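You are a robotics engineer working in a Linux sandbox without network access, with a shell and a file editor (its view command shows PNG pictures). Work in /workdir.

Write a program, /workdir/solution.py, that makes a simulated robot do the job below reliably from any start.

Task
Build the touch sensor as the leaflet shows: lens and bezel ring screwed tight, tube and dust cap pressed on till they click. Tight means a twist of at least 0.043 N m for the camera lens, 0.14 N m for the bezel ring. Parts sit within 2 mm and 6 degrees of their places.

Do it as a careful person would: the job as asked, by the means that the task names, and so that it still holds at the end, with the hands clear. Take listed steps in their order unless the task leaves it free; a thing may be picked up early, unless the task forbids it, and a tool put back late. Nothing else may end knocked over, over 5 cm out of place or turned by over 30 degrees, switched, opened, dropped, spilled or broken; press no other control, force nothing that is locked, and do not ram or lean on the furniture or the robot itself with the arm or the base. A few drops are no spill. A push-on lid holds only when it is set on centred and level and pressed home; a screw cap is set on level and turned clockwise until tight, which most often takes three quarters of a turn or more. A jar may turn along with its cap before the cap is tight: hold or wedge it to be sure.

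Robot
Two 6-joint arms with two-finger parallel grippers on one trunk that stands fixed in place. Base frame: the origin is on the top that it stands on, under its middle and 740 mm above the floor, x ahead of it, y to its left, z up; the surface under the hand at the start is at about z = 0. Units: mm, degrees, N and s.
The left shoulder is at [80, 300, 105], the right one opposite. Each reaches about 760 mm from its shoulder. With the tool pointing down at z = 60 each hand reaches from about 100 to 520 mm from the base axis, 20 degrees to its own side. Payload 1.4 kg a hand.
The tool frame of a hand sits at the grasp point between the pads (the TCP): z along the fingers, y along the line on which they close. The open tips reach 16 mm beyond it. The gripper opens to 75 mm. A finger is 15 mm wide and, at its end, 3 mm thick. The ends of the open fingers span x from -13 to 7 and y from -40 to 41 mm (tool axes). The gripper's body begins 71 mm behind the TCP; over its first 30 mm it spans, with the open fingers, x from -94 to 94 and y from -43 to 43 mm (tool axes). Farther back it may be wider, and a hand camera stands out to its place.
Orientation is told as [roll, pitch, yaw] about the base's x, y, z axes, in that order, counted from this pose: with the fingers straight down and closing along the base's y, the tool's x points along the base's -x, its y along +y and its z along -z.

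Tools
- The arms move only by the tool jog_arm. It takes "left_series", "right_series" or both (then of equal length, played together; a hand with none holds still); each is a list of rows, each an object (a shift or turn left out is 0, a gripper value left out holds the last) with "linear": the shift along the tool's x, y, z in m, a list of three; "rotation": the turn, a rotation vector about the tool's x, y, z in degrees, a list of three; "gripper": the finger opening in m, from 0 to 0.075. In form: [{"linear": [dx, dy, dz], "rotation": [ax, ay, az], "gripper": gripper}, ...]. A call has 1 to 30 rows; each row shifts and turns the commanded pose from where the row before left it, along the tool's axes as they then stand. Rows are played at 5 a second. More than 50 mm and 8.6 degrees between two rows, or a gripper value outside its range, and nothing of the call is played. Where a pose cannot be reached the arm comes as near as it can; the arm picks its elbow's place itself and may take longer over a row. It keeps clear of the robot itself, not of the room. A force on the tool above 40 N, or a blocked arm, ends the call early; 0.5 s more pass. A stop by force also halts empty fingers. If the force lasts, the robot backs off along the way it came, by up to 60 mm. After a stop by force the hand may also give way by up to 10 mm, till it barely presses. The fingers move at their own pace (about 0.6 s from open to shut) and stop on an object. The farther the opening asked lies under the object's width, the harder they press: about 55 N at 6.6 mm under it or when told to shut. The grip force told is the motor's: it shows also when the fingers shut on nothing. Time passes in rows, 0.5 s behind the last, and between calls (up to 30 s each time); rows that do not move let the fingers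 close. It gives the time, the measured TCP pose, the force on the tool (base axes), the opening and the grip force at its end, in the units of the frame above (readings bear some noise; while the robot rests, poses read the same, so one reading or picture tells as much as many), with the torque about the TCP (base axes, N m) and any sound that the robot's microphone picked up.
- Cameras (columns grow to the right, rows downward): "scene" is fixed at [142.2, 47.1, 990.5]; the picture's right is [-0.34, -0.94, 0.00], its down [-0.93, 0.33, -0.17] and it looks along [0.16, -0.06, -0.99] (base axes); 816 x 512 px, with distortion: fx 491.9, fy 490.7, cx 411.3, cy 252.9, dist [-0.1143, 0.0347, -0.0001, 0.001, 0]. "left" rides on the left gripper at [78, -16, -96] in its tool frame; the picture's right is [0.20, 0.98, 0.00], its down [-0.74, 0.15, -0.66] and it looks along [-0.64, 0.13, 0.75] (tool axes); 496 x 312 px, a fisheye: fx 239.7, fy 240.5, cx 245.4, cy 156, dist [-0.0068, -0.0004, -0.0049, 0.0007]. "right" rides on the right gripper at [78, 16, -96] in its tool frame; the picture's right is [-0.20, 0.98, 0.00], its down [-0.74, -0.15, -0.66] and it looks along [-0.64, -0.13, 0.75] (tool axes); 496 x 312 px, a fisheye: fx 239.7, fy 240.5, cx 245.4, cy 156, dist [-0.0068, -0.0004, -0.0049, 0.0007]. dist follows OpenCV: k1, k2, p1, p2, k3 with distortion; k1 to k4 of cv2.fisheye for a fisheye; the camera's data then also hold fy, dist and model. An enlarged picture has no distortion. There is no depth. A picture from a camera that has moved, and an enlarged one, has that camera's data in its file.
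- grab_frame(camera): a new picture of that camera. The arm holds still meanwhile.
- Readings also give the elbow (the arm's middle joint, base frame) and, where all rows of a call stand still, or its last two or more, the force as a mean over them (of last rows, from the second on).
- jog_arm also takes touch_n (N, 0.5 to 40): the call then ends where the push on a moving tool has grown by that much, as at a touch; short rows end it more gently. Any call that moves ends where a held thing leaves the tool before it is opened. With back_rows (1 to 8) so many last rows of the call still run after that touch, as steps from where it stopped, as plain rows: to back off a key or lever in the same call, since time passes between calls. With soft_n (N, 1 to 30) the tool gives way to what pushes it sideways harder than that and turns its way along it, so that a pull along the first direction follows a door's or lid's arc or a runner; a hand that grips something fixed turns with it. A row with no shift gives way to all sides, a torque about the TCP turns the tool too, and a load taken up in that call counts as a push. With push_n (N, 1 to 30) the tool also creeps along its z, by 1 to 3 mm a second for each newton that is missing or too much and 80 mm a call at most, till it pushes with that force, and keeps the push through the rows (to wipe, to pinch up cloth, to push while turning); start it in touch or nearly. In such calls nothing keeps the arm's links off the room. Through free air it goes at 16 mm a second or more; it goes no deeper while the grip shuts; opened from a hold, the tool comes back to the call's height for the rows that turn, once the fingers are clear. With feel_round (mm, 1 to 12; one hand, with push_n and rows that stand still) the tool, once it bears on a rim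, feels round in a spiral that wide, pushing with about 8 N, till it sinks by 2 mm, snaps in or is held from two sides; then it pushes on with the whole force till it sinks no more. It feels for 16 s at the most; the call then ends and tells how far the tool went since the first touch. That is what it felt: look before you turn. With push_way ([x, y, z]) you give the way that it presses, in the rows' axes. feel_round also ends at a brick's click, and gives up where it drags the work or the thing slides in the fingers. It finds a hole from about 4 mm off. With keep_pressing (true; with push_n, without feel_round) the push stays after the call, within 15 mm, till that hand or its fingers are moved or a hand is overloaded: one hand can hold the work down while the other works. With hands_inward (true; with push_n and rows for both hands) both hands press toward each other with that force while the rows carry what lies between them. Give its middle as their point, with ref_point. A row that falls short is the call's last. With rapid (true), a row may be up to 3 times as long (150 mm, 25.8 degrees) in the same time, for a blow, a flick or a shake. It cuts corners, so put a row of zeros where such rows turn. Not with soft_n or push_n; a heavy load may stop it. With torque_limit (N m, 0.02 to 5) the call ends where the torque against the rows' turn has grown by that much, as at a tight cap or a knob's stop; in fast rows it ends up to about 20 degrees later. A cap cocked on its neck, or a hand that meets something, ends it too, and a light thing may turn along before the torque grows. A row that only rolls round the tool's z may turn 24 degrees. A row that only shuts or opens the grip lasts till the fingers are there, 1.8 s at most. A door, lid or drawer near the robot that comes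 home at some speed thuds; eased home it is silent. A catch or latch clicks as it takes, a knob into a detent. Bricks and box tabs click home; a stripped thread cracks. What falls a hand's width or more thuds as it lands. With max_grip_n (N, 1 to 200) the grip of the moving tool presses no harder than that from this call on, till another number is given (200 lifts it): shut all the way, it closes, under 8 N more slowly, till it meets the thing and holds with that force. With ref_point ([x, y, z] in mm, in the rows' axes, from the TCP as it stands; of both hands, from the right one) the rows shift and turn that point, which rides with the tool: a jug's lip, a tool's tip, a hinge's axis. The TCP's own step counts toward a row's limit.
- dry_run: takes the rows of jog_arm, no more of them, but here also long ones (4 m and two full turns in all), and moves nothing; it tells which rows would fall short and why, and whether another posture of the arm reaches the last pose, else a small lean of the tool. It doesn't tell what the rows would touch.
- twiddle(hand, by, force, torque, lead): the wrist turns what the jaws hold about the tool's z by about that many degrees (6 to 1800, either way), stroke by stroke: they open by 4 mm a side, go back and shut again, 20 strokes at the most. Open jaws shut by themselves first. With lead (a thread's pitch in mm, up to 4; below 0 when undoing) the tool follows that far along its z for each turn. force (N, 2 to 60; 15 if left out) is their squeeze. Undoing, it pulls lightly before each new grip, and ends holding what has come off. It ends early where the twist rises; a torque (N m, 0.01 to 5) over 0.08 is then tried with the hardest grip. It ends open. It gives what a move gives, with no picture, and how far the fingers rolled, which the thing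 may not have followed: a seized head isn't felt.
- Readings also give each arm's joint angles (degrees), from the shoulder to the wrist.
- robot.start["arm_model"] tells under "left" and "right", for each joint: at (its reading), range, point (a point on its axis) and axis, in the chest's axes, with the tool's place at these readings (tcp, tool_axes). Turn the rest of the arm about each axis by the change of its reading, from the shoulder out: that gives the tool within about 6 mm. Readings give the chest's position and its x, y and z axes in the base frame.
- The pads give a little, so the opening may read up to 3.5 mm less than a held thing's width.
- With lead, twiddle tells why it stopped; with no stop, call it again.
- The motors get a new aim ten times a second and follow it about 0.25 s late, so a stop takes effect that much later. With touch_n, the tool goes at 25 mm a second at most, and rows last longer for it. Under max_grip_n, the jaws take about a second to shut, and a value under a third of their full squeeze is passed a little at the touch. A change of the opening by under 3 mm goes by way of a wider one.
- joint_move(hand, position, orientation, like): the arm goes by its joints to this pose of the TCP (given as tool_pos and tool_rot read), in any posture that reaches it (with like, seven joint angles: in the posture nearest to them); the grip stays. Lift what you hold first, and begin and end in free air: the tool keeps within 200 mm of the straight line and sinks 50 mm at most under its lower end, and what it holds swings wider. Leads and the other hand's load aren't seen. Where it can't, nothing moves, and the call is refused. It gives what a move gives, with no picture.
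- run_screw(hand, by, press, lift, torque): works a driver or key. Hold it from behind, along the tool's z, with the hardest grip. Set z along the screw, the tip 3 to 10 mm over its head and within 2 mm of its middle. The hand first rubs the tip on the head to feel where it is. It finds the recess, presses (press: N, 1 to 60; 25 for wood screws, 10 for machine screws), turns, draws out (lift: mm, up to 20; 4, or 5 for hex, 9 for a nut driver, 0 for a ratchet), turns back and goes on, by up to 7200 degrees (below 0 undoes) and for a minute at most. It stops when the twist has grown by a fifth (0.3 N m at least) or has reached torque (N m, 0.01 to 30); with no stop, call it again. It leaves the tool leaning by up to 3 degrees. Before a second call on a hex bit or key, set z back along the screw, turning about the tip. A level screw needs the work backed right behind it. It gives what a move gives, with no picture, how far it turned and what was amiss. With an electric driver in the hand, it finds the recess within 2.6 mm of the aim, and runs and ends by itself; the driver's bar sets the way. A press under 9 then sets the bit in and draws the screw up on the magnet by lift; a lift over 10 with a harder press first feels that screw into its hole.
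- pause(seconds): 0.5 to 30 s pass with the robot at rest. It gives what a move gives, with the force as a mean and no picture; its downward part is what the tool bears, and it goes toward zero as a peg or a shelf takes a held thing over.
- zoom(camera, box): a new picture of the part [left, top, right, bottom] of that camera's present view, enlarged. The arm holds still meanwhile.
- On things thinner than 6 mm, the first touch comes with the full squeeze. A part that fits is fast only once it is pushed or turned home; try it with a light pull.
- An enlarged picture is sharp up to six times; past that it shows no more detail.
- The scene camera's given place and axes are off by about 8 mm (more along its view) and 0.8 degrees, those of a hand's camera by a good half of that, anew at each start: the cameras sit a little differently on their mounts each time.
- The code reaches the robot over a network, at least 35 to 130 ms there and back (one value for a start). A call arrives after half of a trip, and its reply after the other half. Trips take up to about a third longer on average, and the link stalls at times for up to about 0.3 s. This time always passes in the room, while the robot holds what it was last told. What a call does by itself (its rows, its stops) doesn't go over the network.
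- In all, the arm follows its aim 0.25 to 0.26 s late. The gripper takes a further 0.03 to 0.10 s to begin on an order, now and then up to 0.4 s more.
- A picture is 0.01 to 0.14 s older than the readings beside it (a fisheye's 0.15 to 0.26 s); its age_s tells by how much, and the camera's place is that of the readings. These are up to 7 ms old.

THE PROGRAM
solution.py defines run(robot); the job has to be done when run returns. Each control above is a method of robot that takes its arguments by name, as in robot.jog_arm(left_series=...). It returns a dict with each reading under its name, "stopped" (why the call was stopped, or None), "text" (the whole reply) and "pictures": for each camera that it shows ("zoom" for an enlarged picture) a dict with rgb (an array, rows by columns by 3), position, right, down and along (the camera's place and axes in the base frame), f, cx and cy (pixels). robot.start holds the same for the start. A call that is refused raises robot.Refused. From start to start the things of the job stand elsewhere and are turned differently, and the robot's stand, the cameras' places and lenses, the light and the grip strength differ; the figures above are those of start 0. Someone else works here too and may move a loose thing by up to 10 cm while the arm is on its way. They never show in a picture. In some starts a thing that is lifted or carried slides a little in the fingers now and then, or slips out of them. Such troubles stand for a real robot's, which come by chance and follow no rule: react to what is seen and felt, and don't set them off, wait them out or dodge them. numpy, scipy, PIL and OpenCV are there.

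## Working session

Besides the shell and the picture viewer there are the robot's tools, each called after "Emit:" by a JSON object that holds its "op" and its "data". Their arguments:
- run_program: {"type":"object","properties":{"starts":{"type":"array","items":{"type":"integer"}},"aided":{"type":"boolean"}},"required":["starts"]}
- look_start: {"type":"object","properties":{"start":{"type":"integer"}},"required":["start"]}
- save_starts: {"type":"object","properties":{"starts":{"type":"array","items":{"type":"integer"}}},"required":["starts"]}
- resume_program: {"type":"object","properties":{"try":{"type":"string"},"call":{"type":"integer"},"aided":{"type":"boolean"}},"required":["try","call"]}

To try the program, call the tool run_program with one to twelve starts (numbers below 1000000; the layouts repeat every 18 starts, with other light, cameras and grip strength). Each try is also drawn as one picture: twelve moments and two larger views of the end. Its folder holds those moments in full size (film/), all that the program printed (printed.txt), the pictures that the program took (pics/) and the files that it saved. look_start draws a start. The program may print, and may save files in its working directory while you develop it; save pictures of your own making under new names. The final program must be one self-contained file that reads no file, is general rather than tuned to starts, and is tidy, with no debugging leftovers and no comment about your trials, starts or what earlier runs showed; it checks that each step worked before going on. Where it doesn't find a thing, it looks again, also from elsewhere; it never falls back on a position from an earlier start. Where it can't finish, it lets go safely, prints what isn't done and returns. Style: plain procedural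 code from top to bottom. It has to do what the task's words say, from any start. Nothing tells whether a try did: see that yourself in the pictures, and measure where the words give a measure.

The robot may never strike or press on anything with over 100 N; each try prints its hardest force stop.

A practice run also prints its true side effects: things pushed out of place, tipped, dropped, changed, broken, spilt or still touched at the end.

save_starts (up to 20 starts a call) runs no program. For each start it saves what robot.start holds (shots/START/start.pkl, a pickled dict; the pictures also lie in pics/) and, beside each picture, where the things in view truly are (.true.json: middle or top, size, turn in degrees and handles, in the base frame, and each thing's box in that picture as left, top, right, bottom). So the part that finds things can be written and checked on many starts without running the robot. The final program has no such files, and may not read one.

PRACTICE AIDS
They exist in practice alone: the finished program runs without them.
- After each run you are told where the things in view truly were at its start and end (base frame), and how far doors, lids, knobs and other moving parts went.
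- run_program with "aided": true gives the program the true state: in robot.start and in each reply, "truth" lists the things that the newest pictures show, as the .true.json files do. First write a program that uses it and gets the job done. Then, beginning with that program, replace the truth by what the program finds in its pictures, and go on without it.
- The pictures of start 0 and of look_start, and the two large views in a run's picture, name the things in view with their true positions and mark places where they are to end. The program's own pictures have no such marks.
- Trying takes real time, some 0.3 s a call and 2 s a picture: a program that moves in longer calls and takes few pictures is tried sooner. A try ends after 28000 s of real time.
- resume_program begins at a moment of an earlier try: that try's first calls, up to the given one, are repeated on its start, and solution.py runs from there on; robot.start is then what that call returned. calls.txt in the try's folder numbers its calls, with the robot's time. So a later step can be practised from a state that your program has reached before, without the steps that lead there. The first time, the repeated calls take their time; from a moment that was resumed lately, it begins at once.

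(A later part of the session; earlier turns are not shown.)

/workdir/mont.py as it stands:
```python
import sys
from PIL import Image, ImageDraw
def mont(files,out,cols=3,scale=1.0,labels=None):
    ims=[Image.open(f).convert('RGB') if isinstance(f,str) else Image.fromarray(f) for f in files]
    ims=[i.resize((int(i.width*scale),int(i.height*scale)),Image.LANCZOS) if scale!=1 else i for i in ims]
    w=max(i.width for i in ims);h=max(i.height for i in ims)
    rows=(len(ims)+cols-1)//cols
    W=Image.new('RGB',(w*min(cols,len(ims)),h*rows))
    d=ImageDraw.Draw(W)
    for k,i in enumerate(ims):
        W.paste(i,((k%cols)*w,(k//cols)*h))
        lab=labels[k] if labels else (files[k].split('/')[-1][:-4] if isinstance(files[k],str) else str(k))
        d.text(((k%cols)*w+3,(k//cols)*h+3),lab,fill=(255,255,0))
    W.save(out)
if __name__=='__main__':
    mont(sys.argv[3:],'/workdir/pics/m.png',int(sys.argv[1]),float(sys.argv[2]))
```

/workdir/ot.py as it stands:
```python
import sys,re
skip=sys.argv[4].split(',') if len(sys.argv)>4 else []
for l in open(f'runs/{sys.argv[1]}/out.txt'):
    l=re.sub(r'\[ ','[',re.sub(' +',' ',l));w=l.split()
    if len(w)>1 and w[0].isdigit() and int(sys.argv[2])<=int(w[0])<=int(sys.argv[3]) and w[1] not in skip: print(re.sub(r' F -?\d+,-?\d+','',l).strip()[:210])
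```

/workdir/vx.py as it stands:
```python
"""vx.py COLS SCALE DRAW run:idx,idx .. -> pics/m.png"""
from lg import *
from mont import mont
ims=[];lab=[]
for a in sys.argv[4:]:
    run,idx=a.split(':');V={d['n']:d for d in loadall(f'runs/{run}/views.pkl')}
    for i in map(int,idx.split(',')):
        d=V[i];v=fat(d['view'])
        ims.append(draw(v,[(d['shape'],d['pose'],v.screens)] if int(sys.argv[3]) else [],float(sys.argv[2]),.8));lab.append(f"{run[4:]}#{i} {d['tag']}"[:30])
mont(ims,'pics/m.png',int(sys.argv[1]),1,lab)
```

```bash
cd /workdir && python3 ot.py 018_start11 628 762 held | cut -c1-140; echo; python3 ot.py 018_start13 420 509 settled,held | cut -c1-130
```

```text
628 put down bezel -0.04 tilt 0.00 twist -0.01 | 264,6 z0 y-37 t0 y103
632 foot spot [379.1 197. ] 1 [380. 196.] 4.01 115.19 | 264,6 z0 y-37 t0 y103
641 grasp bezel left cost 2.69 twist -0.00 lean 0 True | 264,6 z0 y-37 t0 y103
650 recognise bezel 14 [1.9 -3. 2. -0.8 -0.3 -0. ] 0.55 #98 | 264,6 z0 y-37 t0 y103
652 recognise bezel 8 [-0.1 -0.3 -0.1 0.3 0.1 0. ] 0.55 #99 | 264,6 z0 y-37 t0 y103
655 recognise bezel 5 [0.6 0.4 -0.3 -0.1 0.1 -0. ] 0.58 #100 | 264,6 z0 y-37 t0 y103
659 settled 3 [0.6 0.3 0.3 0.2 -0.1 0. ] | 264,6 z0 y-37 t0 y103
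660 closed bezel 55.70 | 264,6 z0 y-37 t0 y103
670 recognise foot 14 [0.1 -0.1 -0.1 -0.3 -0.3 0.1] 0.55 #102 | rel -1.4,-1.7 z109 y59 t3 y103
670 mark foot [0. -0.5] | rel -1.4,-1.7 z109 y59 t3 y103
674 gauge [1.7 -4.5 90.7] [0.1 0.4 -0.4 1.7 -1.7 0.1] 0.55 #104 | rel -0.2,-1.0 z91 y59 t0 y103
678 settled 3 [-1. -0.4 0. 0. -0.7 0.4] | rel -1.7,1.4 z87 y59 t2 y103
681 gauge [1.1 -1.9 73.1] [-0. -0.7 -0.2 0.5 -0.6 -0.2] 0.47 #106 | rel -1.7,1.4 z72 y59 t2 y103
684 settled 1 [-0.4 -0.1 0.1 0.5 -0.6 0. ] | rel -2.5,2.6 z71 y59 t2 y103
684 gauge [-0.4 -1.1 72.5] [0. 0.2 -0.1 -0.1 -0.2 -0.2] 0.47 #108 | rel -2.5,2.6 z71 y59 t2 y103
690 sunk [0. -0.5 68.9] 4 | rel -2.5,2.6 z67 y59 t2 y103
693 pressed 2 [-0.6 -1. 67.7] [1.1, 0.4, 5.0] None | rel -2.5,2.6 z67 y59 t3 y103
696 pressed 4 [-0.7 -1.1 67.5] [0.3, -1.2, 8.1] None | rel -2.5,2.6 z67 y59 t3 y103
700 gauge [-1. -0.8 72.4] [0.4 0.3 -0.2 0.1 -0.3 -0. ] 0.46 #110 | rel -3.4,2.8 z71 y59 t3 y103
706 settled 5 [-0.3 -0.1 0.3 -0.1 -0.1 -0.2] | rel -2.2,3.6 z70 y59 t4 y103
706 gauge [1.2 -3.5 71.9] [-0. 0.2 0.2 1.4 -1.8 0.2] 0.47 #112 | rel -2.2,3.6 z70 y59 t4 y103
715 settled 8 [-1.2 -1. -0.1 -0.2 0. -0.2] | rel -2.8,5.8 z69 y59 t6 y103
715 gauge [2. -4.3 64.4] [-0.7 -0.8 7.8 1.1 -1.7 0. ] 0.44 #114 | rel -2.8,5.8 z69 y59 t6 y103
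726 settled 9 [-1.1 -1. 0. -0.3 0.2 -0.2] | rel -4.0,9.1 z74 y59 t8 y103
730 sunk [2. -3.8 64.3] 4 | rel -3.7,6.0 z67 y59 t8 y103
734 pressed 2 [1.6 -4. 58.4] [-1.1, 1.8, 2.1] None | rel -2.8,5.8 z60 y59 t9 y103
738 recognise foot 12 [0.3 1.2 -7.5 0.1 0.5 -0.2] 0.38 #115 | rel 0.0,0.0 z57 y65 t0 y103
738 mark foot [0. -0.5] | rel 0.0,0.0 z57 y65 t0 y103
738 inspect bezel [-1.2 -1.8 9.3] 1.45 0.27 #116 | rel 0.0,0.0 z57 y65 t0 y103
745 recognise foot 12 [2.7 -0. -1.6 -0.8 0.1 -0.3] 0.29 #117 | rel 0.0,0.0 z57 y65 t0 y103
745 PRINT bezel: the foot is no longer where it was seen | rel 0.0,0.0 z57 y65 t0 y103
755 recognise foot 14 [1.7 0.2 -2.2 -0.5 0. -1.3] 0.27 #118 | rel 0.0,0.0 z57 y65 t0 y103
755 candidate foot [374. 206.] 0.48 | rel 0.0,0.0 z57 y65 t0 y103
755 recognise foot 14 [5.9 -9.1 -0.8 0.1 -0.2 -0.2] 0.66 #119 | rel 0.0,0.0 z57 y65 t0 y103
755 mark foot [1.5 -0.5] | rel 0.0,0.0 z57 y65 t0 y103
755 recognise foot 12 [0.1 0.1 0. -0. -0. 0. ] 0.66 #120 | rel 0.0,0.0 z57 y65 t0 y103
755 mark foot [1.5 -0.5] | rel 0.0,0.0 z57 y65 t0 y103
755 inspect bezel [0. 0.1 0.1] 0.31 0.63 #121 | rel 0.0,0.0 z57 y65 t0 y103

420 recognise tube 5 [-1.3 -0.2 -1.1 0. -0.1 0. ] 0.57 #48 | 400,155 z0 y85 t0 y-10
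424 closed tube 47.90 | 400,155 z0 y85 t0 y-10
432 recognise foot 14 [0.1 -4.9 -3.8 -3.8 -1.8 -4.1] 0.62 #50 | rel 1.6,2.3 z65 y38 t1 y-10
432 mark foot [-0.5 -0.5] | rel 1.6,2.3 z65 y38 t1 y-10
436 gauge [-1.5 1.7 26.6] [-0.1 -1.2 1.4 1.3 -0.3 0.3] 0.50 #52 | rel -0.3,2.0 z22 y30 t3 y-10
443 gauge [0.7 -1.4 23.4] [-0.1 -0.2 -0.7 -1.7 -0.7 -0.4] 0.52 #54 | rel 1.3,-1.8 z19 y30 t2 y-10
453 gauge [0.8 -1.7 23.2] [0.4 -0.6 0.1 -0.9 -0.6 0.1] 0.45 #56 | rel 1.3,-1.8 z18 y30 t4 y-10
456 sunk [0.3 -1.6 22.6] 1 | rel 1.3,-1.8 z18 y30 t4 y-10
458 pressed 3 [0.5 -1.4 23.1] [0.6, -1.5, 6.5] None | rel 0.2,-1.0 z18 y30 t5 y-10
461 pressed 6 [-0. -1.2 22.9] [0.6, -1.9, 9.4] None | rel 0.2,-1.0 z18 y30 t4 y-10
466 gauge [0.5 -3. 22.6] [0.6 1.4 1.3 -0.7 -0.3 -0. ] 0.38 #58 | rel 0.2,-1.0 z18 y30 t5 y-10
470 gauge [0.5 -1.1 24.4] [0.9 -1.5 -1.7 -0.4 -0.5 0.3] 0.41 #60 | rel 0.0,0.0 z18 y30 t6 y-10
483 sunk [-2.3 1.7 18.2] 3 | rel -1.3,1.8 z12 y30 t5 y-10
486 pressed 3 [-2.3 1.6 18.4] [1.2, -1.7, 7.1] None | rel -1.3,1.8 z12 y30 t5 y-10
489 pressed 6 [-2.7 1.8 18.2] [0.4, -2.8, 9.0] None | rel -1.3,1.8 z12 y30 t5 y-10
492 pressed 10 [-3.2 1.7 18. ] [1.5, -2.4, 12.2] None | rel -1.3,1.8 z12 y30 t5 y-10
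495 pressed 14 [-3.7 0.8 16.7] [1.6, -2.1, 15.1] None | rel -1.3,1.8 z12 y30 t4 y-10
497 pressed 18 [-3.4 0.2 15.5] [2.2, -3.1, 19.1] None | rel -0.2,1.0 z12 y30 t2 y-10
500 NOTE jog_arm ['heard: snap'] | rel 0.0,0.0 z12 y30 t0 y-10
500 pressed 22 [-3.7 -0.2 13.1] [1.5, -2.1, 21.7] snap | rel 0.0,0.0 z12 y30 t0 y-10
503 pressed 22 [-4.1 0.2 12.7] [1.5, -1.5, 23.6] None | rel 0.0,0.0 z12 y30 t0 y-10
509 ===== ring | 117,128 z0 y119 t0 y-10
509 foot spot [176.5 8.7] 0 [168. 0.] 3.09 83.91 | 117,128 z0 y119 t0 y-10
509 grasp ring left cost 1.82 twist 0.00 lean 0 True | 117,128 z0 y119 t0 y-10
```

```bash
cd /workdir && python3 vx.py 4 .9 1 018_start11:102,104,112,114 018_start13:50,52 018_start7:22,24
```

```text
(no output)
```

View /workdir/pics/m.png

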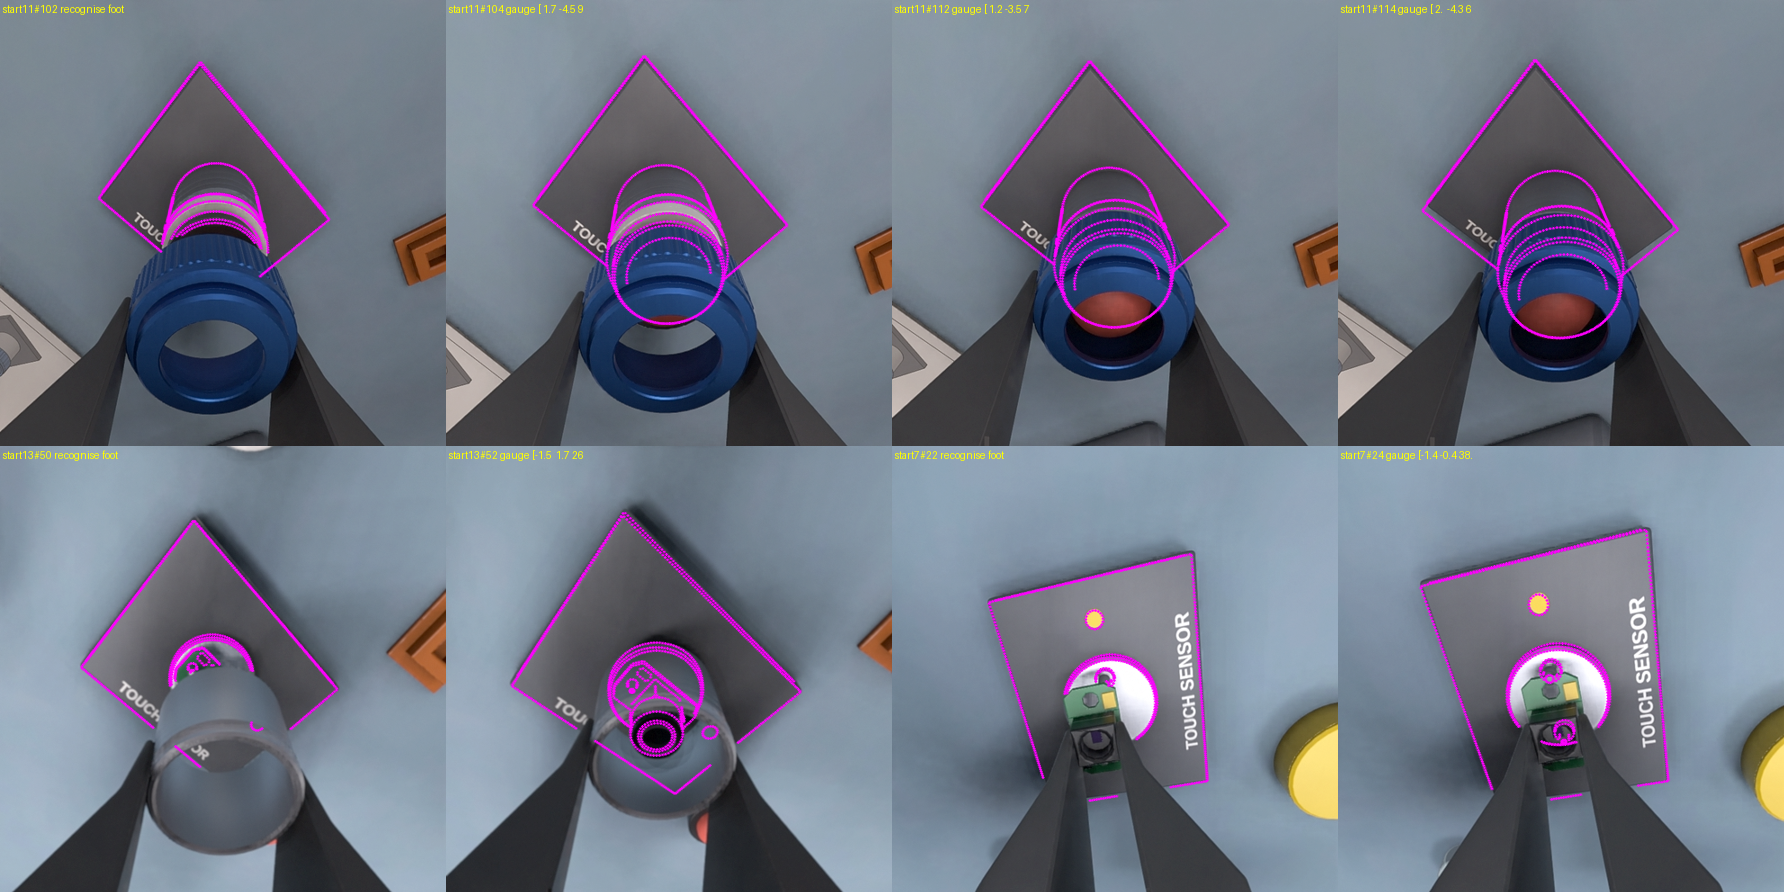

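```bash
cd /workdir; ls; ls src; wc -l src/*; cat build.py; cat src/a_base.py src/b_arm.py
```

```text
__pycache__
ba.py
build.py
bundle.py
c1.py
c2.py
c3.py
c4.py
c5.py
cal.py
calall.pkl
calall2.pkl
calall3.pkl
calfoot.pkl
calpairs.pkl
d1.py
d2.py
d3.py
dev.py
dv.py
e1.py
ed.py
ex.py
ex2.py
ex3.py
f1.py
f2.py
f3.py
f4.py
f5.py
fallen.pkl
footD.pkl
hyps.pkl
insp.pkl
j2.py
j3.py
j4.py
j5.py
jl.py
kin.py
lay.py
lg.py
m1.py
mode.json
models.py
mont.py
old
ot.py
pics
plot.py
rmin.pkl
runs
shots
sm.py
sol.py
solution.py
src
start0
t1.py
t10.py
t11.py
t12.py
t13.py
t14.py
t15.py
t16.py
t17.py
t2.py
t3.py
t4.py
t7.py
tr.py
undef.py
v1.py
v2.py
v3.py
v4.py
v5.py
v6.py
vis.py
vw.py
vx.py
xp.py
xr.py
xs.py
z4.pkl
a_base.py
b_arm.py
c_fit.py
d_shapes.py
e_find.py
f_look.py
g_travel.py
h_handle.py
i_build.py
j_main.py
   85 src/a_base.py
  248 src/b_arm.py
  198 src/c_fit.py
  125 src/d_shapes.py
  112 src/e_find.py
  216 src/f_look.py
  191 src/g_travel.py
  288 src/h_handle.py
  280 src/i_build.py
   93 src/j_main.py
 1836 total
import glob,sys,re
s=''.join(open(f).read() for f in sorted(glob.glob('/workdir/src/[a-z]_*.py'))).rstrip('\n')+'\n'
open('/workdir/sol.py','w').write(s+'\n\ndef trace(*a,**k): pass\n')
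if '--dev' in sys.argv:
    open('/workdir/solution.py','w').write(s+"\n\nimport sys; sys.path.insert(0,'/workdir')\nimport tr; tr.install(globals())\n")
if '--final' in sys.argv:
    s=''.join(l for l in s.splitlines(True) if not l.lstrip().startswith('trace('))
    assert 'trace' not in s
    open('/workdir/solution.py','w').write(s)
"""Builds the touch sensor on its foot, part by part, guided by the cameras.

Lengths are in mm, angles in degrees, forces in N. A pose is a 4 x 4 matrix in the base frame.
"""
from types import SimpleNamespace

import cv2
import numpy as np

HANDS = ('left', 'right')
bot = SimpleNamespace()


class Trouble(Exception):
    """A step did not work out."""


# ---------------------------------------------------------------- poses

def turn(vector):
    """Rotation matrix of a rotation vector."""
    return cv2.Rodrigues(np.radians(np.asarray(vector, float)))[0]


def turn_vector(matrix):
    """Rotation vector of a rotation matrix."""
    skew = np.array([matrix[2, 1] - matrix[1, 2], matrix[0, 2] - matrix[2, 0], matrix[1, 0] - matrix[0, 1]]) / 2
    sine, cosine = np.linalg.norm(skew), (np.trace(matrix) - 1) / 2
    if sine < 1e-6 and cosine < 0:
        return np.degrees(cv2.Rodrigues(np.ascontiguousarray(matrix))[0].ravel())
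    return np.degrees(skew * np.arctan2(sine, cosine) / max(sine, 1e-12))


def frame(position=(0, 0, 0), axes=np.eye(3)):
    pose = np.eye(4)
    pose[:3, :3], pose[:3, 3] = axes, position
    return pose


def upright(position, yaw=0.0):
    return frame(position, turn([0, 0, yaw]))


def inverse(pose):
    return frame(-pose[:3, :3].T @ pose[:3, 3], pose[:3, :3].T)


def carry(pose, points):
    return np.asarray(points, float) @ pose[:3, :3].T + pose[:3, 3]


def nudged(pose, step):
    """The pose shifted by step[:3] and turned about its own origin by step[3:]."""
    return frame(pose[:3, 3] + step[:3], turn(step[3:]) @ pose[:3, :3])


def gap_between(start, goal):
    """The step that nudges start to goal."""
    return np.r_[goal[:3, 3] - start[:3, 3], turn_vector(goal[:3, :3] @ start[:3, :3].T)]


def squared_up(columns):
    u, _, vt = np.linalg.svd(np.array(columns, float).T)
    return u @ vt


def wrap(angle, period=360):
    return (angle + period / 2) % period - period / 2


def heading(vector):
    return np.degrees(np.arctan2(vector[1], vector[0]))


def along(angle):
    return np.array([np.cos(np.radians(angle)), np.sin(np.radians(angle)), 0])


def tilt_of(pose):
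    return np.degrees(np.arccos(np.clip(pose[2, 2], -1, 1)))


def apart(a, b):
    return np.hypot(a[0] - b[0], a[1] - b[1])


# ---------------------------------------------------------------- arms

DOWN = np.diag([-1.0, 1.0, -1.0])
JOINTS = [0, 1, 3, 4, 5, 6]
STIFFNESS = np.radians([80, 80, 80, 10, 10, 10])        # N m a degree
FRICTION = np.array([0.28, 0.95, 0.75, 0.52, 0.48, 0.55])   # degrees by which a sliding joint trails
SAG = np.array([0, -0.15, -0.15, 0, 0, 0])
FOOT_WEIGHT = 7


def ask(control, **arguments):
    reply = getattr(bot.robot, control)(**arguments)
    if 'left_tool_pos' in reply:
        bot.reply = reply
    bot.sounds += str(reply.get('heard', ''))
    return reply


def new_arm(hand, start):
    told, chest = start['arm_model'][hand], np.array(start['chest position'])
    axes = np.array(told['axis'])[JOINTS]
    arm = SimpleNamespace(hand=hand, side=1 if hand == 'left' else -1,
                          at=np.array(told['at'])[JOINTS], limits=np.array(told['range'])[JOINTS],
                          points=np.array(told['point'])[JOINTS] + chest,
                          axes=axes / np.linalg.norm(axes, axis=1)[:, None],
                          tool=frame(told['tcp'] + chest, squared_up(told['tool_axes'])),
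                          errors=np.zeros(17), sightings=[], anchors=[], friction=np.array([FRICTION, FRICTION]),
                          parked=False, holding=None, held=None, width=0)
    arm.base = arm.points[0]
    arm.aim = joints(arm)
    arm.mount = inverse(read_pose(arm)) @ camera_pose(start['pictures'][hand])
    return arm


def camera_pose(picture):
    return frame(picture['position'], squared_up([picture['right'], picture['down'], picture['along']]))


def read_pose(arm):
    roll, pitch, yaw = bot.reply[arm.hand + '_tool_rot']
    axes = turn([0, 0, yaw]) @ turn([0, pitch, 0]) @ turn([roll, 0, 0]) @ DOWN
    return frame(bot.reply[arm.hand + '_tool_pos'], axes)


def chain(arm, q):
    """Tool pose as the motors tell it, and its change with each joint (mm and degrees a degree)."""
    axes, shift = np.eye(3), np.zeros(3)
    spins, hubs = np.zeros((6, 3)), np.zeros((6, 3))
    for j in range(6):
        spins[j], hubs[j] = axes @ arm.axes[j], axes @ arm.points[j] + shift
        axes = axes @ turn(arm.axes[j] * (q[j] - arm.at[j]))
        shift = hubs[j] - axes @ arm.points[j]
    pose = frame(shift, axes) @ arm.tool
    return pose, np.vstack([np.radians(np.cross(spins, pose[:3, 3] - hubs)).T, spins.T])


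def bending(q):
    """How far the shoulder and the elbow give under the arm's weight, by the unit of their two errors."""
    upper, fore = np.sin(np.radians(q[1])), np.sin(np.radians(q[1] + q[2]))
    return np.array([[0, upper + fore - 1.3, 0, 0, 0, 0], [0, 0, fore - 0.9, 0, 0, 0]]).T


def true_chain(arm, q):
    """As chain, but with the errors of this arm that the pictures have brought out."""
    pose, rates = chain(arm, q + arm.errors[:6] + bending(q) @ arm.errors[12:14])
    tool = pose @ frame(arm.errors[6:9], turn(arm.errors[9:12]))
    return frame(arm.errors[14:]) @ tool, rates_at(rates, tool[:3, 3] - pose[:3, 3])


def rates_at(rates, lever):
    return np.vstack([rates[:3] + np.radians(np.cross(rates[3:].T, lever)).T, rates[3:]])


def solve(arm, goal, q=None, model=true_chain):
    """Joint angles for a tool pose, or None where there are none."""
    if q is None:
        azimuth = heading(goal[:3, 3] - arm.base)
        twist = wrap(heading(goal[:3, 1]) - 90 - azimuth)
        q = [azimuth * arm.axes[0, 2], 25, 80, 75, 90, twist * np.sign(arm.axes[5, 2])]
    q, weight = np.array(q, float), np.array([1, 1, 1, 3, 3, 3])
    for _ in range(40):
        pose, rates = model(arm, q)
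        miss, rates = gap_between(pose, goal) * weight, rates * weight[:, None]
        if np.abs(miss).max() < 2e-3:
            return q
        step = np.linalg.solve(rates.T @ rates + 1e-3 * np.eye(6), rates.T @ miss)
        q += step * min(1, 20 / np.abs(step).max())
    return None


def allowed(arm, q, margin=3.6):
    return q is not None and np.all(q > arm.limits[:, 0] + margin) and np.all(q < arm.limits[:, 1] - margin)


def joints(arm):
    rough = np.array(bot.reply[arm.hand + '_joint angles'])[JOINTS]
    fine = solve(arm, read_pose(arm), rough, chain)
    return rough if fine is None else fine


def tool_pose(arm):
    return true_chain(arm, joints(arm))[0]


def grip_width(arm):
    return bot.reply[arm.hand + '_grip_width']


def row_between(arm, start, end):
    step = inverse(chain(arm, start)[0]) @ chain(arm, end)[0]
    return {'linear': (step[:3, 3] / 1000).tolist(), 'rotation': turn_vector(step[:3, :3]).tolist()}


def size_of(row):
    """How many rows of the greatest length a row amounts to."""
    return max(np.linalg.norm(row['linear']) / 0.045, np.linalg.norm(row['rotation']) / 8.2)


def fell_short(reply):
    return any('out of reach' in key or 'fall short' in key for key in reply)


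def passable(arm, path):
    """Whether the arm could go through these joint angles without meeting its limits or the robot."""
    stations = [arm.aim] + list(path[::-(len(path) // 30 + 1)][::-1])
    rows = [row_between(arm, start, end) for start, end in zip(stations, stations[1:])]
    try:
        return not fell_short(ask('dry_run', **{arm.hand + '_series': rows}))
    except bot.robot.Refused:
        return False


def follow(arm, path, rest=0):
    """Leads the motors' aim through joint angles, and then rests for some rows."""
    stations = [arm.aim]
    for q in list(path) + [path[-1]] * rest:
        parts = int(size_of(row_between(arm, stations[-1], q))) + 1
        stations += list(np.linspace(stations[-1], q, parts + 1)[1:])
    for first in range(0, len(stations) - 1, 30):
        leg = stations[first:first + 31]
        rows = [row_between(arm, start, end) for start, end in zip(leg, leg[1:])]
        reply = ask('jog_arm', **{arm.hand + '_series': rows})
        cut_short = reply['stopped'] or fell_short(reply)
        arm.aim = joints(arm) if cut_short else leg[-1]
        if arm.holding and not grips(arm, arm.width):
            raise Trouble(f'the {arm.holding} has slipped out')
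        if cut_short:
            raise Trouble(reply['stopped'] or 'a move fell short')


def grips(arm, width):
    return -5 < grip_width(arm) - width < 3


def regain_step(arm):
    """Sets the motors' aim to a known pose again, as it drifts from the sum of the rows."""
    if arm.holding == 'foot':
        return
    hand, q = arm.hand, joints(arm)
    try:
        ask('joint_move', hand=hand, position=bot.reply[hand + '_tool_pos'],
            orientation=bot.reply[hand + '_tool_rot'], like=bot.reply[hand + '_joint angles'])
        arm.aim = q
    except bot.robot.Refused:
        pass


def set_fingers(arm, opening, squeeze=None):
    limit = {} if squeeze is None else {'max_grip_n': squeeze}
    ask('jog_arm', **{arm.hand + '_series': [{'gripper': opening / 1000}]}, **limit)


def bearing(arm, q, force=0):
    """The motors' aim that holds the arm at these joint angles, with the fingertips pressing down by force."""
    force -= FOOT_WEIGHT * (arm.holding == 'foot')
    return q + SAG - np.degrees(chain(arm, q)[1][2] * force) / 1000 / STIFFNESS


def with_lead(arm, path, force=0):
    """The path with each joint's aim so far ahead as its friction will make it trail."""
    led, way, last = [], np.zeros(6), joints(arm)
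    for q in path:
        way = np.clip(way + (q - last) / 0.15, -1, 1)
        led.append(bearing(arm, q, force) + way * FRICTION)
        last = q
    return led


def eased(count):
    return (1 - np.cos(np.pi * np.arange(1, count + 1) / count)) / 2


def postures(arm, poses):
    """Joint angles for each tool pose. Where one is too far or high, the fingers lean outward as little as needed."""
    path, lean = [], 0
    for pose in poses:
        for lean in range(max(0, lean - 4), 61, 2):
            swing = turn(-lean * along(heading(pose[:3, 3] - arm.base) + 90))
            q = solve(arm, frame(pose[:3, 3], swing @ pose[:3, :3]), path[-1] if path else None)
            if allowed(arm, q):
                break
        else:
            raise Trouble('a pose is out of reach')
        path.append(q)
    return path


def glide(arm, goal, pace=20, rest=2):
    """Moves the tool along a straight line, by about pace mm a row."""
    here = tool_pose(arm)
    step = gap_between(here, goal)
    count = int(1.5 * max(np.linalg.norm(step[:3]) / pace, np.linalg.norm(step[3:]) / 7.5)) + 1
    follow(arm, with_lead(arm, postures(arm, [nudged(here, step * share) for share in eased(count)])), rest)


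def raised(pose, rise):
    return frame((0, 0, rise)) @ pose


def relax(arm, rows=1):
    """Aims the motors where the arm is, so that it neither presses nor creeps."""
    follow(arm, np.linspace(arm.aim, bearing(arm, joints(arm)), rows + 1)[1:])


def settle(arm, goal, tip, sideways, vertical, angular, tries):
    """Works the joints against their friction till a point of the tool is where the goal pose has it."""
    tip, slack = frame(tip), np.array([sideways, sideways, vertical, angular, angular, angular])
    arm.friction = (arm.friction + FRICTION) / 2
    for _ in range(tries):
        q = joints(arm)
        pose, rates = true_chain(arm, q)
        miss = gap_between(pose @ tip, goal @ tip) / slack
        if max(np.hypot(*miss[:2]), np.abs(miss[2:]).max()) < 1:
            break
        rates = rates_at(rates, pose[:3, :3] @ tip[:3, 3]) / slack[:, None]
        step = np.linalg.solve(rates.T @ rates + np.eye(6), rates.T @ miss)
        way, sides = np.clip(step / 0.08, -1, 1), (np.int_(step > 0), np.arange(6))
        follow(arm, [q + step + SAG + way * arm.friction[sides]])
        shortfall = (q + step - joints(arm)) * way * (np.abs(way) == 1)
        arm.friction[sides] = np.clip(arm.friction[sides] + np.clip(0.6 * shortfall, -0.1, 0.15), 0.1, 1.8)
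    relax(arm)
    trace('settled', _, gap_between(tool_pose(arm) @ tip, goal @ tip))


def in_reach(arm, *poses):
    return all(allowed(arm, solve(arm, pose), 4) for pose in poses)
```

```bash
cd /workdir; cat src/c_fit.py src/d_shapes.py
```

```text
# ---------------------------------------------------------------- fitting a shape's edges to pictures

RAY_STEPS = np.r_[np.arange(0.7, 10, 0.7), np.arange(10, 100, 2.0)].astype(np.float32)


def edge_field(rgb, blur):
    """Products of the picture's slopes, from which the strength of an edge in any direction follows."""
    tone = rgb.astype(np.float32)
    tone = cv2.GaussianBlur(3 * tone - 2 * tone.mean(2, keepdims=True), (0, 0), blur)
    level = cv2.blur(cv2.dilate(rgb.mean(2, dtype=np.float32), np.ones((int(4 * blur + 5),) * 2)), (3, 3)) + 12
    gx, gy = (cv2.Sobel(tone, cv2.CV_32F, a, 1 - a) * (blur / 6 / level[..., None]) for a in (1, 0))
    return np.dstack([(gx * gx).mean(2), (2 * gx * gy).mean(2), (gy * gy).mean(2)])


def make_view(picture, pose):
    return SimpleNamespace(rgb=picture['rgb'], pose=pose, f=picture['f'],
                           centre=np.array([picture['cx'], picture['cy']]), screens=[],
                           sharp=edge_field(picture['rgb'], 1.0), soft=edge_field(picture['rgb'], 3.0))


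def project(view, points):
    local = (points - view.pose[:3, 3]) @ view.pose[:3, :3]
    return view.f * local[..., :2] / np.maximum(local[..., 2:], 1) + view.centre


def in_picture(view, pixels):
    height, width = view.rgb.shape[:2]
    return (pixels.min(-1) > 3) & (pixels[..., 0] < width - 4) & (pixels[..., 1] < height - 4)


def sample(image, pixels):
    flat = pixels.reshape(-1, 2).astype(np.float32)
    grid = np.pad(flat, ((0, 1024 - len(flat) % 1024), (0, 0))).reshape(-1, 1024, 2)
    values = cv2.remap(image, grid, None, cv2.INTER_LINEAR).reshape((-1,) + image.shape[2:])
    return values[:len(flat)].reshape(pixels.shape[:-1] + image.shape[2:])


def edge_strength(field, pixels, normals):
    g, nx, ny = sample(field, pixels), normals[..., 0], normals[..., 1]
    return np.sqrt(np.maximum(0, g[..., 0] * nx ** 2 + g[..., 1] * (nx * ny) + g[..., 2] * ny ** 2))


def saturate(strength):
    return strength / (strength + 0.03)


def pixels_and_normals(view, points, tangents):
    pixels = project(view, points)
    run = project(view, points + 0.05 * tangents) - pixels
    run /= np.linalg.norm(run, axis=-1, keepdims=True) + 1e-12
    return pixels, np.stack([run[..., 1], -run[..., 0]], -1)


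def outline(shape, eye, spacing):
    """Points and tangents on a shape's edges, in its own frame.

    rings: (radius, z, x); lines: two ends; walls: (radius, z0, z1, x), the two sides of a cylinder seen from eye.
    """
    points, tangents = [], []
    for radius, z, x in shape.get('rings', ()):
        angle = np.linspace(0, 2 * np.pi, max(12, int(2 * np.pi * radius / spacing)), endpoint=False)
        points.append(np.c_[x + radius * np.cos(angle), radius * np.sin(angle), z + 0 * angle])
        tangents.append(np.c_[-np.sin(angle), np.cos(angle), 0 * angle])
    lines = list(shape.get('lines', ()))
    for radius, z0, z1, x in shape.get('walls', ()):
        spread = np.degrees(np.arccos(min(1, radius / (apart(eye, (x, 0)) + 1e-9))))
        for side in (spread, -spread):
            foot = radius * along(heading(eye - (x, 0, 0)) + side)
            lines.append((foot + (x, 0, z0), foot + (x, 0, z1)))
    for a, b in np.array(lines, float):
        length = np.linalg.norm(b - a)
        count = max(2, int(length / spacing))
        points.append(a + (np.arange(count)[:, None] + 0.5) / count * (b - a))
        tangents.append(np.tile((b - a) / length, (count, 1)))
    return np.vstack(points), np.vstack(tangents)


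def inside(shape, points, margin):
    """Which points lie in a shape's solids.

    tubes: (inner, outer, z0, z1, x); boxes: (half x, half y, z0, z1); fingers: their opening.
    """
    x, y, z = points[..., 0], points[..., 1], points[..., 2]
    hit, radial = np.zeros(x.shape, bool), np.hypot(x, y)
    for inner, outer, z0, z1, x0 in shape.get('tubes', ()):
        r = np.hypot(x - x0, y) if x0 else radial
        hit |= (r > (inner - margin if inner else -1)) & (r < outer + margin) & (z > z0 - margin) & (z < z1 + margin)
    for half_x, half_y, z0, z1 in shape.get('boxes', ()):
        hit |= (np.abs(x) < half_x + margin) & (np.abs(y) < half_y + margin) & (z > z0 - margin) & (z < z1 + margin)
    if 'fingers' in shape:
        out, back = np.abs(y) - shape['fingers'] / 2, 16 - z
        hit |= ((out > -margin) & (out < np.maximum(3 + 0.2 * back, 0.45 * back - 5) + margin) & (back > -margin)
                & (x < 5.3 + margin) & (x > -5.5 - 0.92 * back - margin))
        hit |= (x < 5.3) & (z < -45 - 0.6 * np.maximum(x + 50, 0))
    return hit


def visible_edges(view, shape, pose, screens=(), spacing=1.2):
    """The part of the outline that neither the shape itself nor one of the screens (shape, pose) hides."""
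    eye = carry(inverse(pose), view.pose[:3, 3])
    points, tangents = outline(shape, eye, spacing)
    for other, place, margin in [(shape, pose, -0.2)] + [(*screen, 1.0) for screen in screens]:
        into = inverse(place) @ pose
        starts = carry(into, points).astype(np.float32)
        rays = (carry(into, eye) - starts).astype(np.float32)
        rays /= np.linalg.norm(rays, axis=1, keepdims=True)
        steps = RAY_STEPS if margin < 0 else RAY_STEPS[3:]
        free = ~inside(other, starts[:, None] + steps[:, None] * rays[:, None], margin).any(1)
        points, tangents = points[free], tangents[free]
    return points, tangents


def match_edges(view, points, tangents, reach):
    """For each point the nearby edge: its offset along the normal, its weight, and the normal."""
    pixels, normals = pixels_and_normals(view, points, tangents)
    offsets = np.arange(-reach - 1, reach + 1.5)
    profile = edge_strength(view.sharp, pixels[:, None] + offsets[:, None] * normals[:, None], normals[:, None])
    middle = profile[:, 1:-1]
    peaks = (middle >= profile[:, :-2]) & (middle > profile[:, 2:])
    merit = peaks * np.sqrt(middle) * np.exp(-(offsets[1:-1] / reach) ** 2)
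    rows, best = np.arange(len(pixels)), merit.argmax(1) + 1
    before, peak, after = profile[rows, best - 1], profile[rows, best], profile[rows, best + 1]
    found = (merit.max(1) > 0) & in_picture(view, pixels)
    offset = offsets[best] + 0.5 * (before - after) / np.minimum(before - 2 * peak + after, -1e-9)
    return np.where(found, offset, 0), found * saturate(peak) ** 2, normals


def pixel_rates(view, points, normals, origin):
    """How far each point moves along its normal with a step of the pose."""
    local = (points - view.pose[:3, 3]) @ view.pose[:3, :3]
    depth = local[:, 2:]
    shift = view.f / depth * np.c_[normals, -(normals * local[:, :2]).sum(1, keepdims=True) / depth]
    shift = shift @ view.pose[:3, :3].T
    return np.c_[shift, np.radians(np.cross(points - origin, shift))]


def refine(views, shape, pose, expected, doubt, screens=(), reaches=(10, 8, 6, 4, 3, 3, 2, 2)):
    """Pulls a shape's pose onto the edges in the views. doubt: how far it may lie from the expected pose."""
    stiffness = 1 / np.array(doubt, float) ** 2
    for index, reach in enumerate(reaches):
        if index % 5 == 0:
            edges = [visible_edges(view, shape, pose, screens) for view in views]
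        rates, offsets, weights = [], [], []
        for view, (points, tangents) in zip(views, edges):
            points = carry(pose, points)
            offset, weight, normals = match_edges(view, points, tangents @ pose[:3, :3].T, reach)
            rates.append(pixel_rates(view, points, normals, pose[:3, 3]))
            offsets.append(offset)
            weights.append(weight)
        rates, offsets, weights = np.vstack(rates), np.concatenate(offsets), np.concatenate(weights)
        pull, step = stiffness * gap_between(pose, expected), np.zeros(6)
        for _ in range(4):
            trust = weights / (reach * (1 + ((offsets - rates @ step) / (0.25 * reach)) ** 2)) ** 2
            step = np.linalg.solve(rates.T @ (rates * trust[:, None]) + np.diag(stiffness),
                                   rates.T @ (trust * offsets) + pull)
        pose = nudged(pose, step)
    shown = sum(in_picture(view, project(view, carry(pose, points))).sum() for view, (points, _) in zip(views, edges))
    agreement = (np.sqrt(weights) / (1 + (offsets - rates @ step) ** 2)).sum() / max(shown, 30)
    return pose, agreement


def rough_places(view, shape, pose, span, depth, screens=()):
    """Likely places of a shape within span across the line of sight and depth along it, each after its merit."""
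    points, tangents = visible_edges(view, shape, pose, screens)
    stride = len(points) // 250 + 1
    points, tangents = carry(pose, points[::stride]), tangents[::stride] @ pose[:3, :3].T
    if not len(points):
        return []
    normals = pixels_and_normals(view, points, tangents)[1]
    sight = points.mean(0) - view.pose[:3, 3]
    distance = np.linalg.norm(sight)
    pitch = max(4 * distance / view.f, span / 22)
    across = np.arange(-int(span / pitch), int(span / pitch) + 1) * pitch
    slides = np.stack(np.meshgrid(across, across), -1)
    places = []
    for further in np.linspace(-depth, depth, 2 * int(np.ceil(depth / (0.035 * distance))) + 1):
        shift = sight / distance * further
        pixels = project(view, points + shift)
        scale = view.f / (distance + further)
        merit = saturate(edge_strength(view.soft, pixels + slides[:, :, None] * scale, normals)).mean(-1)
        tops = np.argwhere((merit == cv2.dilate(merit, np.ones((3, 3)))) & (merit > 0.8 * merit.max()))
        places += [(merit[i, j], frame(shift + view.pose[:3, :2] @ slides[i, j]) @ pose) for i, j in tops]
    return places


def best_few(candidates, count):
    return sorted(candidates, key=lambda candidate: -candidate[0])[:count]


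def fit(views, shape, guesses, span, depth, swing, screens=(), count=3):
    """Finds a shape near one of some guessed poses. Gives the pose and how well its edges agree (0 to 1)."""
    doubt = [max(span, depth)] * 3 + [swing, swing, swing + 2]
    starts = [(merit, start, guess) for guess in guesses
              for merit, start in rough_places(views[0], shape, guess, span, depth, screens)]
    found = [refine(views, shape, start, guess, doubt, screens) for _, start, guess in best_few(starts, count)]
    return max(found, key=lambda pair: pair[1], default=(guesses[0], 0.0))


# ---------------------------------------------------------------- the parts

def polygon(corners, z):
    return [((*corners[i - 1], z), (*corners[i], z)) for i in range(len(corners))]


def rectangle(half_x, half_y, z, x=0, y=0):
    return polygon([(x + half_x * a, y + half_y * b) for a, b in ((1, 1), (-1, 1), (-1, -1), (1, -1))], z)


def lathe(rings, walls, tubes):
    return dict(rings=[(*ring, 0) for ring in rings], walls=[(*wall, 0) for wall in walls],
                tubes=[(*tube, 0) for tube in tubes])


def finger_edges(opening, eye):
    lines = []
    for side in (1, -1):
        edges = [((5, 3.08, 14), (5.09, 7.53, -11.5)), ((5.31, 9.44, -16.5), (5.23, 16.18, -32.5)),
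                 ((5, 0, 15.5), (5, 2.2, 16.05))]
        if side * eye[1] < opening / 2 - 2:
            edges += [((5, 0, 15.5), (-3.9, 0, 15.9)), ((-8.75, -0.29, 12.5), (-31.42, 0.73, -12.5))]
        lines += list((np.array(edges) + (0, opening / 2, 0)) * (1, side, 1))
    return dict(lines=lines)


SHAPES = {
    'foot': dict(
        lines=rectangle(51.74, 41.7, 11.47) + rectangle(51.88, 41.7, 1.2),
        rings=[(21.35, 12, 0), (21.1, 16.6, 0), (20.19, 17.8, 0), (3.64, 12, 36.18), (4, 17.8, 13.04),
               (4, 17.8, -13.04), (4, 21.6, 13.04), (4, 21.6, -13.04), (1.48, 30, 13.04), (0.81, 30, -13.04)],
        walls=[(2.55, 23, 27.5, 13.04), (1.87, 23, 27.5, -13.04), (4, 18.5, 21.5, 13.04), (4, 18.5, 21.5, -13.04)],
        boxes=[(51.74, 41.7, 1.2, 11.47)],
        tubes=[(0, 21.1, 2, 16.6, 0), (0, 20.19, 2, 17.8, 0), (0, 4, 2, 21.6, 13.04), (0, 4, 2, 21.6, -13.04),
               (0, 2.55, 2, 28.5, 13.04), (0, 1.87, 2, 28.5, -13.04)]),
    'board': dict(
        lines=[line for z in (0, 2.15) for line in polygon(
            [(x * s, y * s) for s in (1, -1) for x, y in ((18.25, -6), (18.25, 6), (15.55, 10), (-15.55, 10))], z)]
        + rectangle(7.3, 7.94, 15.5) + rectangle(7.4, 7.85, 2.15)
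        + [((x, y, 8), (x, y, 15)) for x in (7.3, -7.3) for y in (7.94, -7.94)]
        + rectangle(3.05, 2.3, 3.14, 12.06, -6.93) + rectangle(2.76, 1.77, 3, -12.27, 6.74),
        rings=[(2.95, 2.15, 13.09), (2.24, 2.15, -13.09), (2.95, 0, 13.09), (2.24, 0, -13.09), (5.34, 14.42, 0)],
        boxes=[(18.25, 6, 0, 2.15), (15.55, 10, 0, 2.15), (7.3, 7.85, 0, 14.1)], tubes=[(6.6, 7.3, 0, 15.5, 0)]),
    'lens': lathe([(10.03, 7.7), (10.03, 18.57), (7.02, 20), (5.96, 20), (4.8, 0.5)],
                  [(10.03, 8.5, 18), (5.04, 1.5, 7)], [(0, 10.03, 7.7, 18.57), (0, 7, 8, 20), (0, 5.04, 0.5, 8)]),
    'tube': lathe([(24.4, 0.6), (23.5, 48), (22.2, 48), (24.3, 47.15), (21.25, 47), (21.25, 0.6)],
                  [(24.4, 1, 36), (24.77, 39, 45)], [(22.2, 23.5, 0, 48), (21.25, 24.3, 0.6, 47)]),
    'ring': lathe([(24.47, 13.75), (24.47, 5.3), (19.17, 13.75), (13.98, 8.75), (13.98, 0.55), (20.5, 0.55)],
                  [(24.47, 6, 13)],
                  [(19.17, 24.47, 5.3, 13.75), (18.4, 20, 5, 12.5), (13.98, 19.8, 0.55, 8.75), (15, 21, 1.2, 8.4)]),
    'disc': lathe([(17.92, 13.1), (17.92, 1.05)], [(17.92, 2, 12)], [(0, 17.92, 1.05, 13.1)]),
    'dome': lathe([(21.39, 0.15), (21.39, 8.72), (20.5, 10), (15.96, 10), (18.4, 0.15)], [(21.39, 1, 8)],
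                  [(0, 21.39, 0.15, 8.72), (0, 20.5, 0, 10), (0, 15.8, 0, 14), (0, 13.5, 0, 17), (0, 10, 0, 19.5)]),
    'bezel': lathe([(28.47, 0.33), (28.47, 25.35), (24.94, 32.86), (23.87, 34), (16.82, 34), (25.4, 0.33)],
                   [(28.47, 1, 22), (24.94, 27, 32)],
                   [(24.9, 28.47, 0.33, 25.35), (22, 24.94, 20, 32.86), (16.82, 23.87, 31, 34)]),
    'cap': lathe([(27.92, 0.23), (27.92, 19.34), (26.48, 21), (25.2, 0.23), (25.2, 18.5)], [(27.92, 1, 19)],
                 [(25.2, 27.92, 0.23, 19.34), (0, 26.48, 18.5, 21)]),
}
ORDER = ['board', 'lens', 'tube', 'ring', 'disc', 'dome', 'bezel', 'cap']
# Height of a part's underside over the foot's: where it first meets the build, and where it belongs.
ENTRY = dict(board=30, lens=38, tube=18, ring=60, disc=69, dome=78, bezel=69, cap=86.5)
SEAT = dict(board=22, lens=30.8, tube=12, ring=55, disc=64, dome=71.9, bezel=52.6, cap=78.5)
# A screwed part first drops onto its thread, at this height.
THREADS = dict(lens=34.3, bezel=57)
SNAPS = ('tube', 'cap')
HEIGHT = dict(foot=30, board=16, lens=20, tube=48, ring=14, disc=14, dome=22, bezel=34, cap=21)
RADIUS = dict(foot=67, board=20, lens=10, tube=24.5, ring=24.5, disc=18, dome=21.5, bezel=28.5, cap=28)
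# Where the fingers take a thing: its width there, and the height of the fingertips over its underside.
WIDTH = dict(foot=43, board=15.5, lens=20, tube=49, ring=49, disc=36, dome=43, bezel=57, cap=56)
TIPS = dict(foot=12.5, board=6.5, lens=10.5, tube=26, ring=7, disc=7.5, dome=3, bezel=11, cap=7)
# The yellow marks, which belong on the same side.
MARKS = dict(foot=(36.2, 0, 12), board=(12.1, -6.9, 3.2))


def lifted(shape, rise):
    lifts = dict(rings=(0, rise, 0), walls=(0, rise, rise, 0), tubes=(0, 0, rise, rise, 0),
                 boxes=(0, 0, rise, rise), lines=(0, 0, rise))
    return {kind: [np.add(item, lifts[kind]) for item in items] for kind, items in shape.items()}


def stack_shape(seats):
    """The foot with some parts on it, each at its height."""
    shape = {kind: list(items) for kind, items in SHAPES['foot'].items()}
    for name, height in seats.items():
        for kind, items in lifted(SHAPES[name], height).items():
            shape[kind] += items
    return shape


def shape_of(name):
    return stack_shape(bot.seats) if name == 'foot' else SHAPES[name]


def height_of(name):
    return max([HEIGHT[name]] + [seat + HEIGHT[part] for part, seat in bot.seats.items() if name == 'foot'])


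def hull(name):
    """Points all round a thing."""
    shape = shape_of(name)
    rims = [outer * along(angle) + (x, 0, z)
            for _, outer, *ends, x in shape['tubes'] for z in ends for angle in range(0, 360, 30)]
    corners = [(x * a, y * b, z) for x, y, *ends in shape.get('boxes', ()) for z in ends
               for a in (1, -1) for b in (1, -1)]
    return np.array(rims + corners + [(0, 0, 0), (0, 0, height_of(name))])


def middle_of(name, pose):
    return carry(pose, (0, 0, height_of(name) / 2))


def lying_poses(name, spot):
    """The poses in which a thing may have come to rest on a spot."""
    poses, points = [], hull(name)
    for tilt in range(0, 91 if name == 'disc' else 181, 30):
        rolls = range(0, 180, 15 if tilt % 180 == 0 else 90) if name == 'board' else (0,)
        for yaw in range(0, 360, 20) if tilt % 180 else (0,):
            for roll in rolls:
                pose = upright(spot, yaw) @ frame(axes=turn([0, tilt, 0]) @ turn([0, 0, roll]))
                base = np.r_[middle_of(name, pose)[:2], carry(pose, points)[:, 2].min()]
                poses.append(frame(spot - base) @ pose)
    return poses
```

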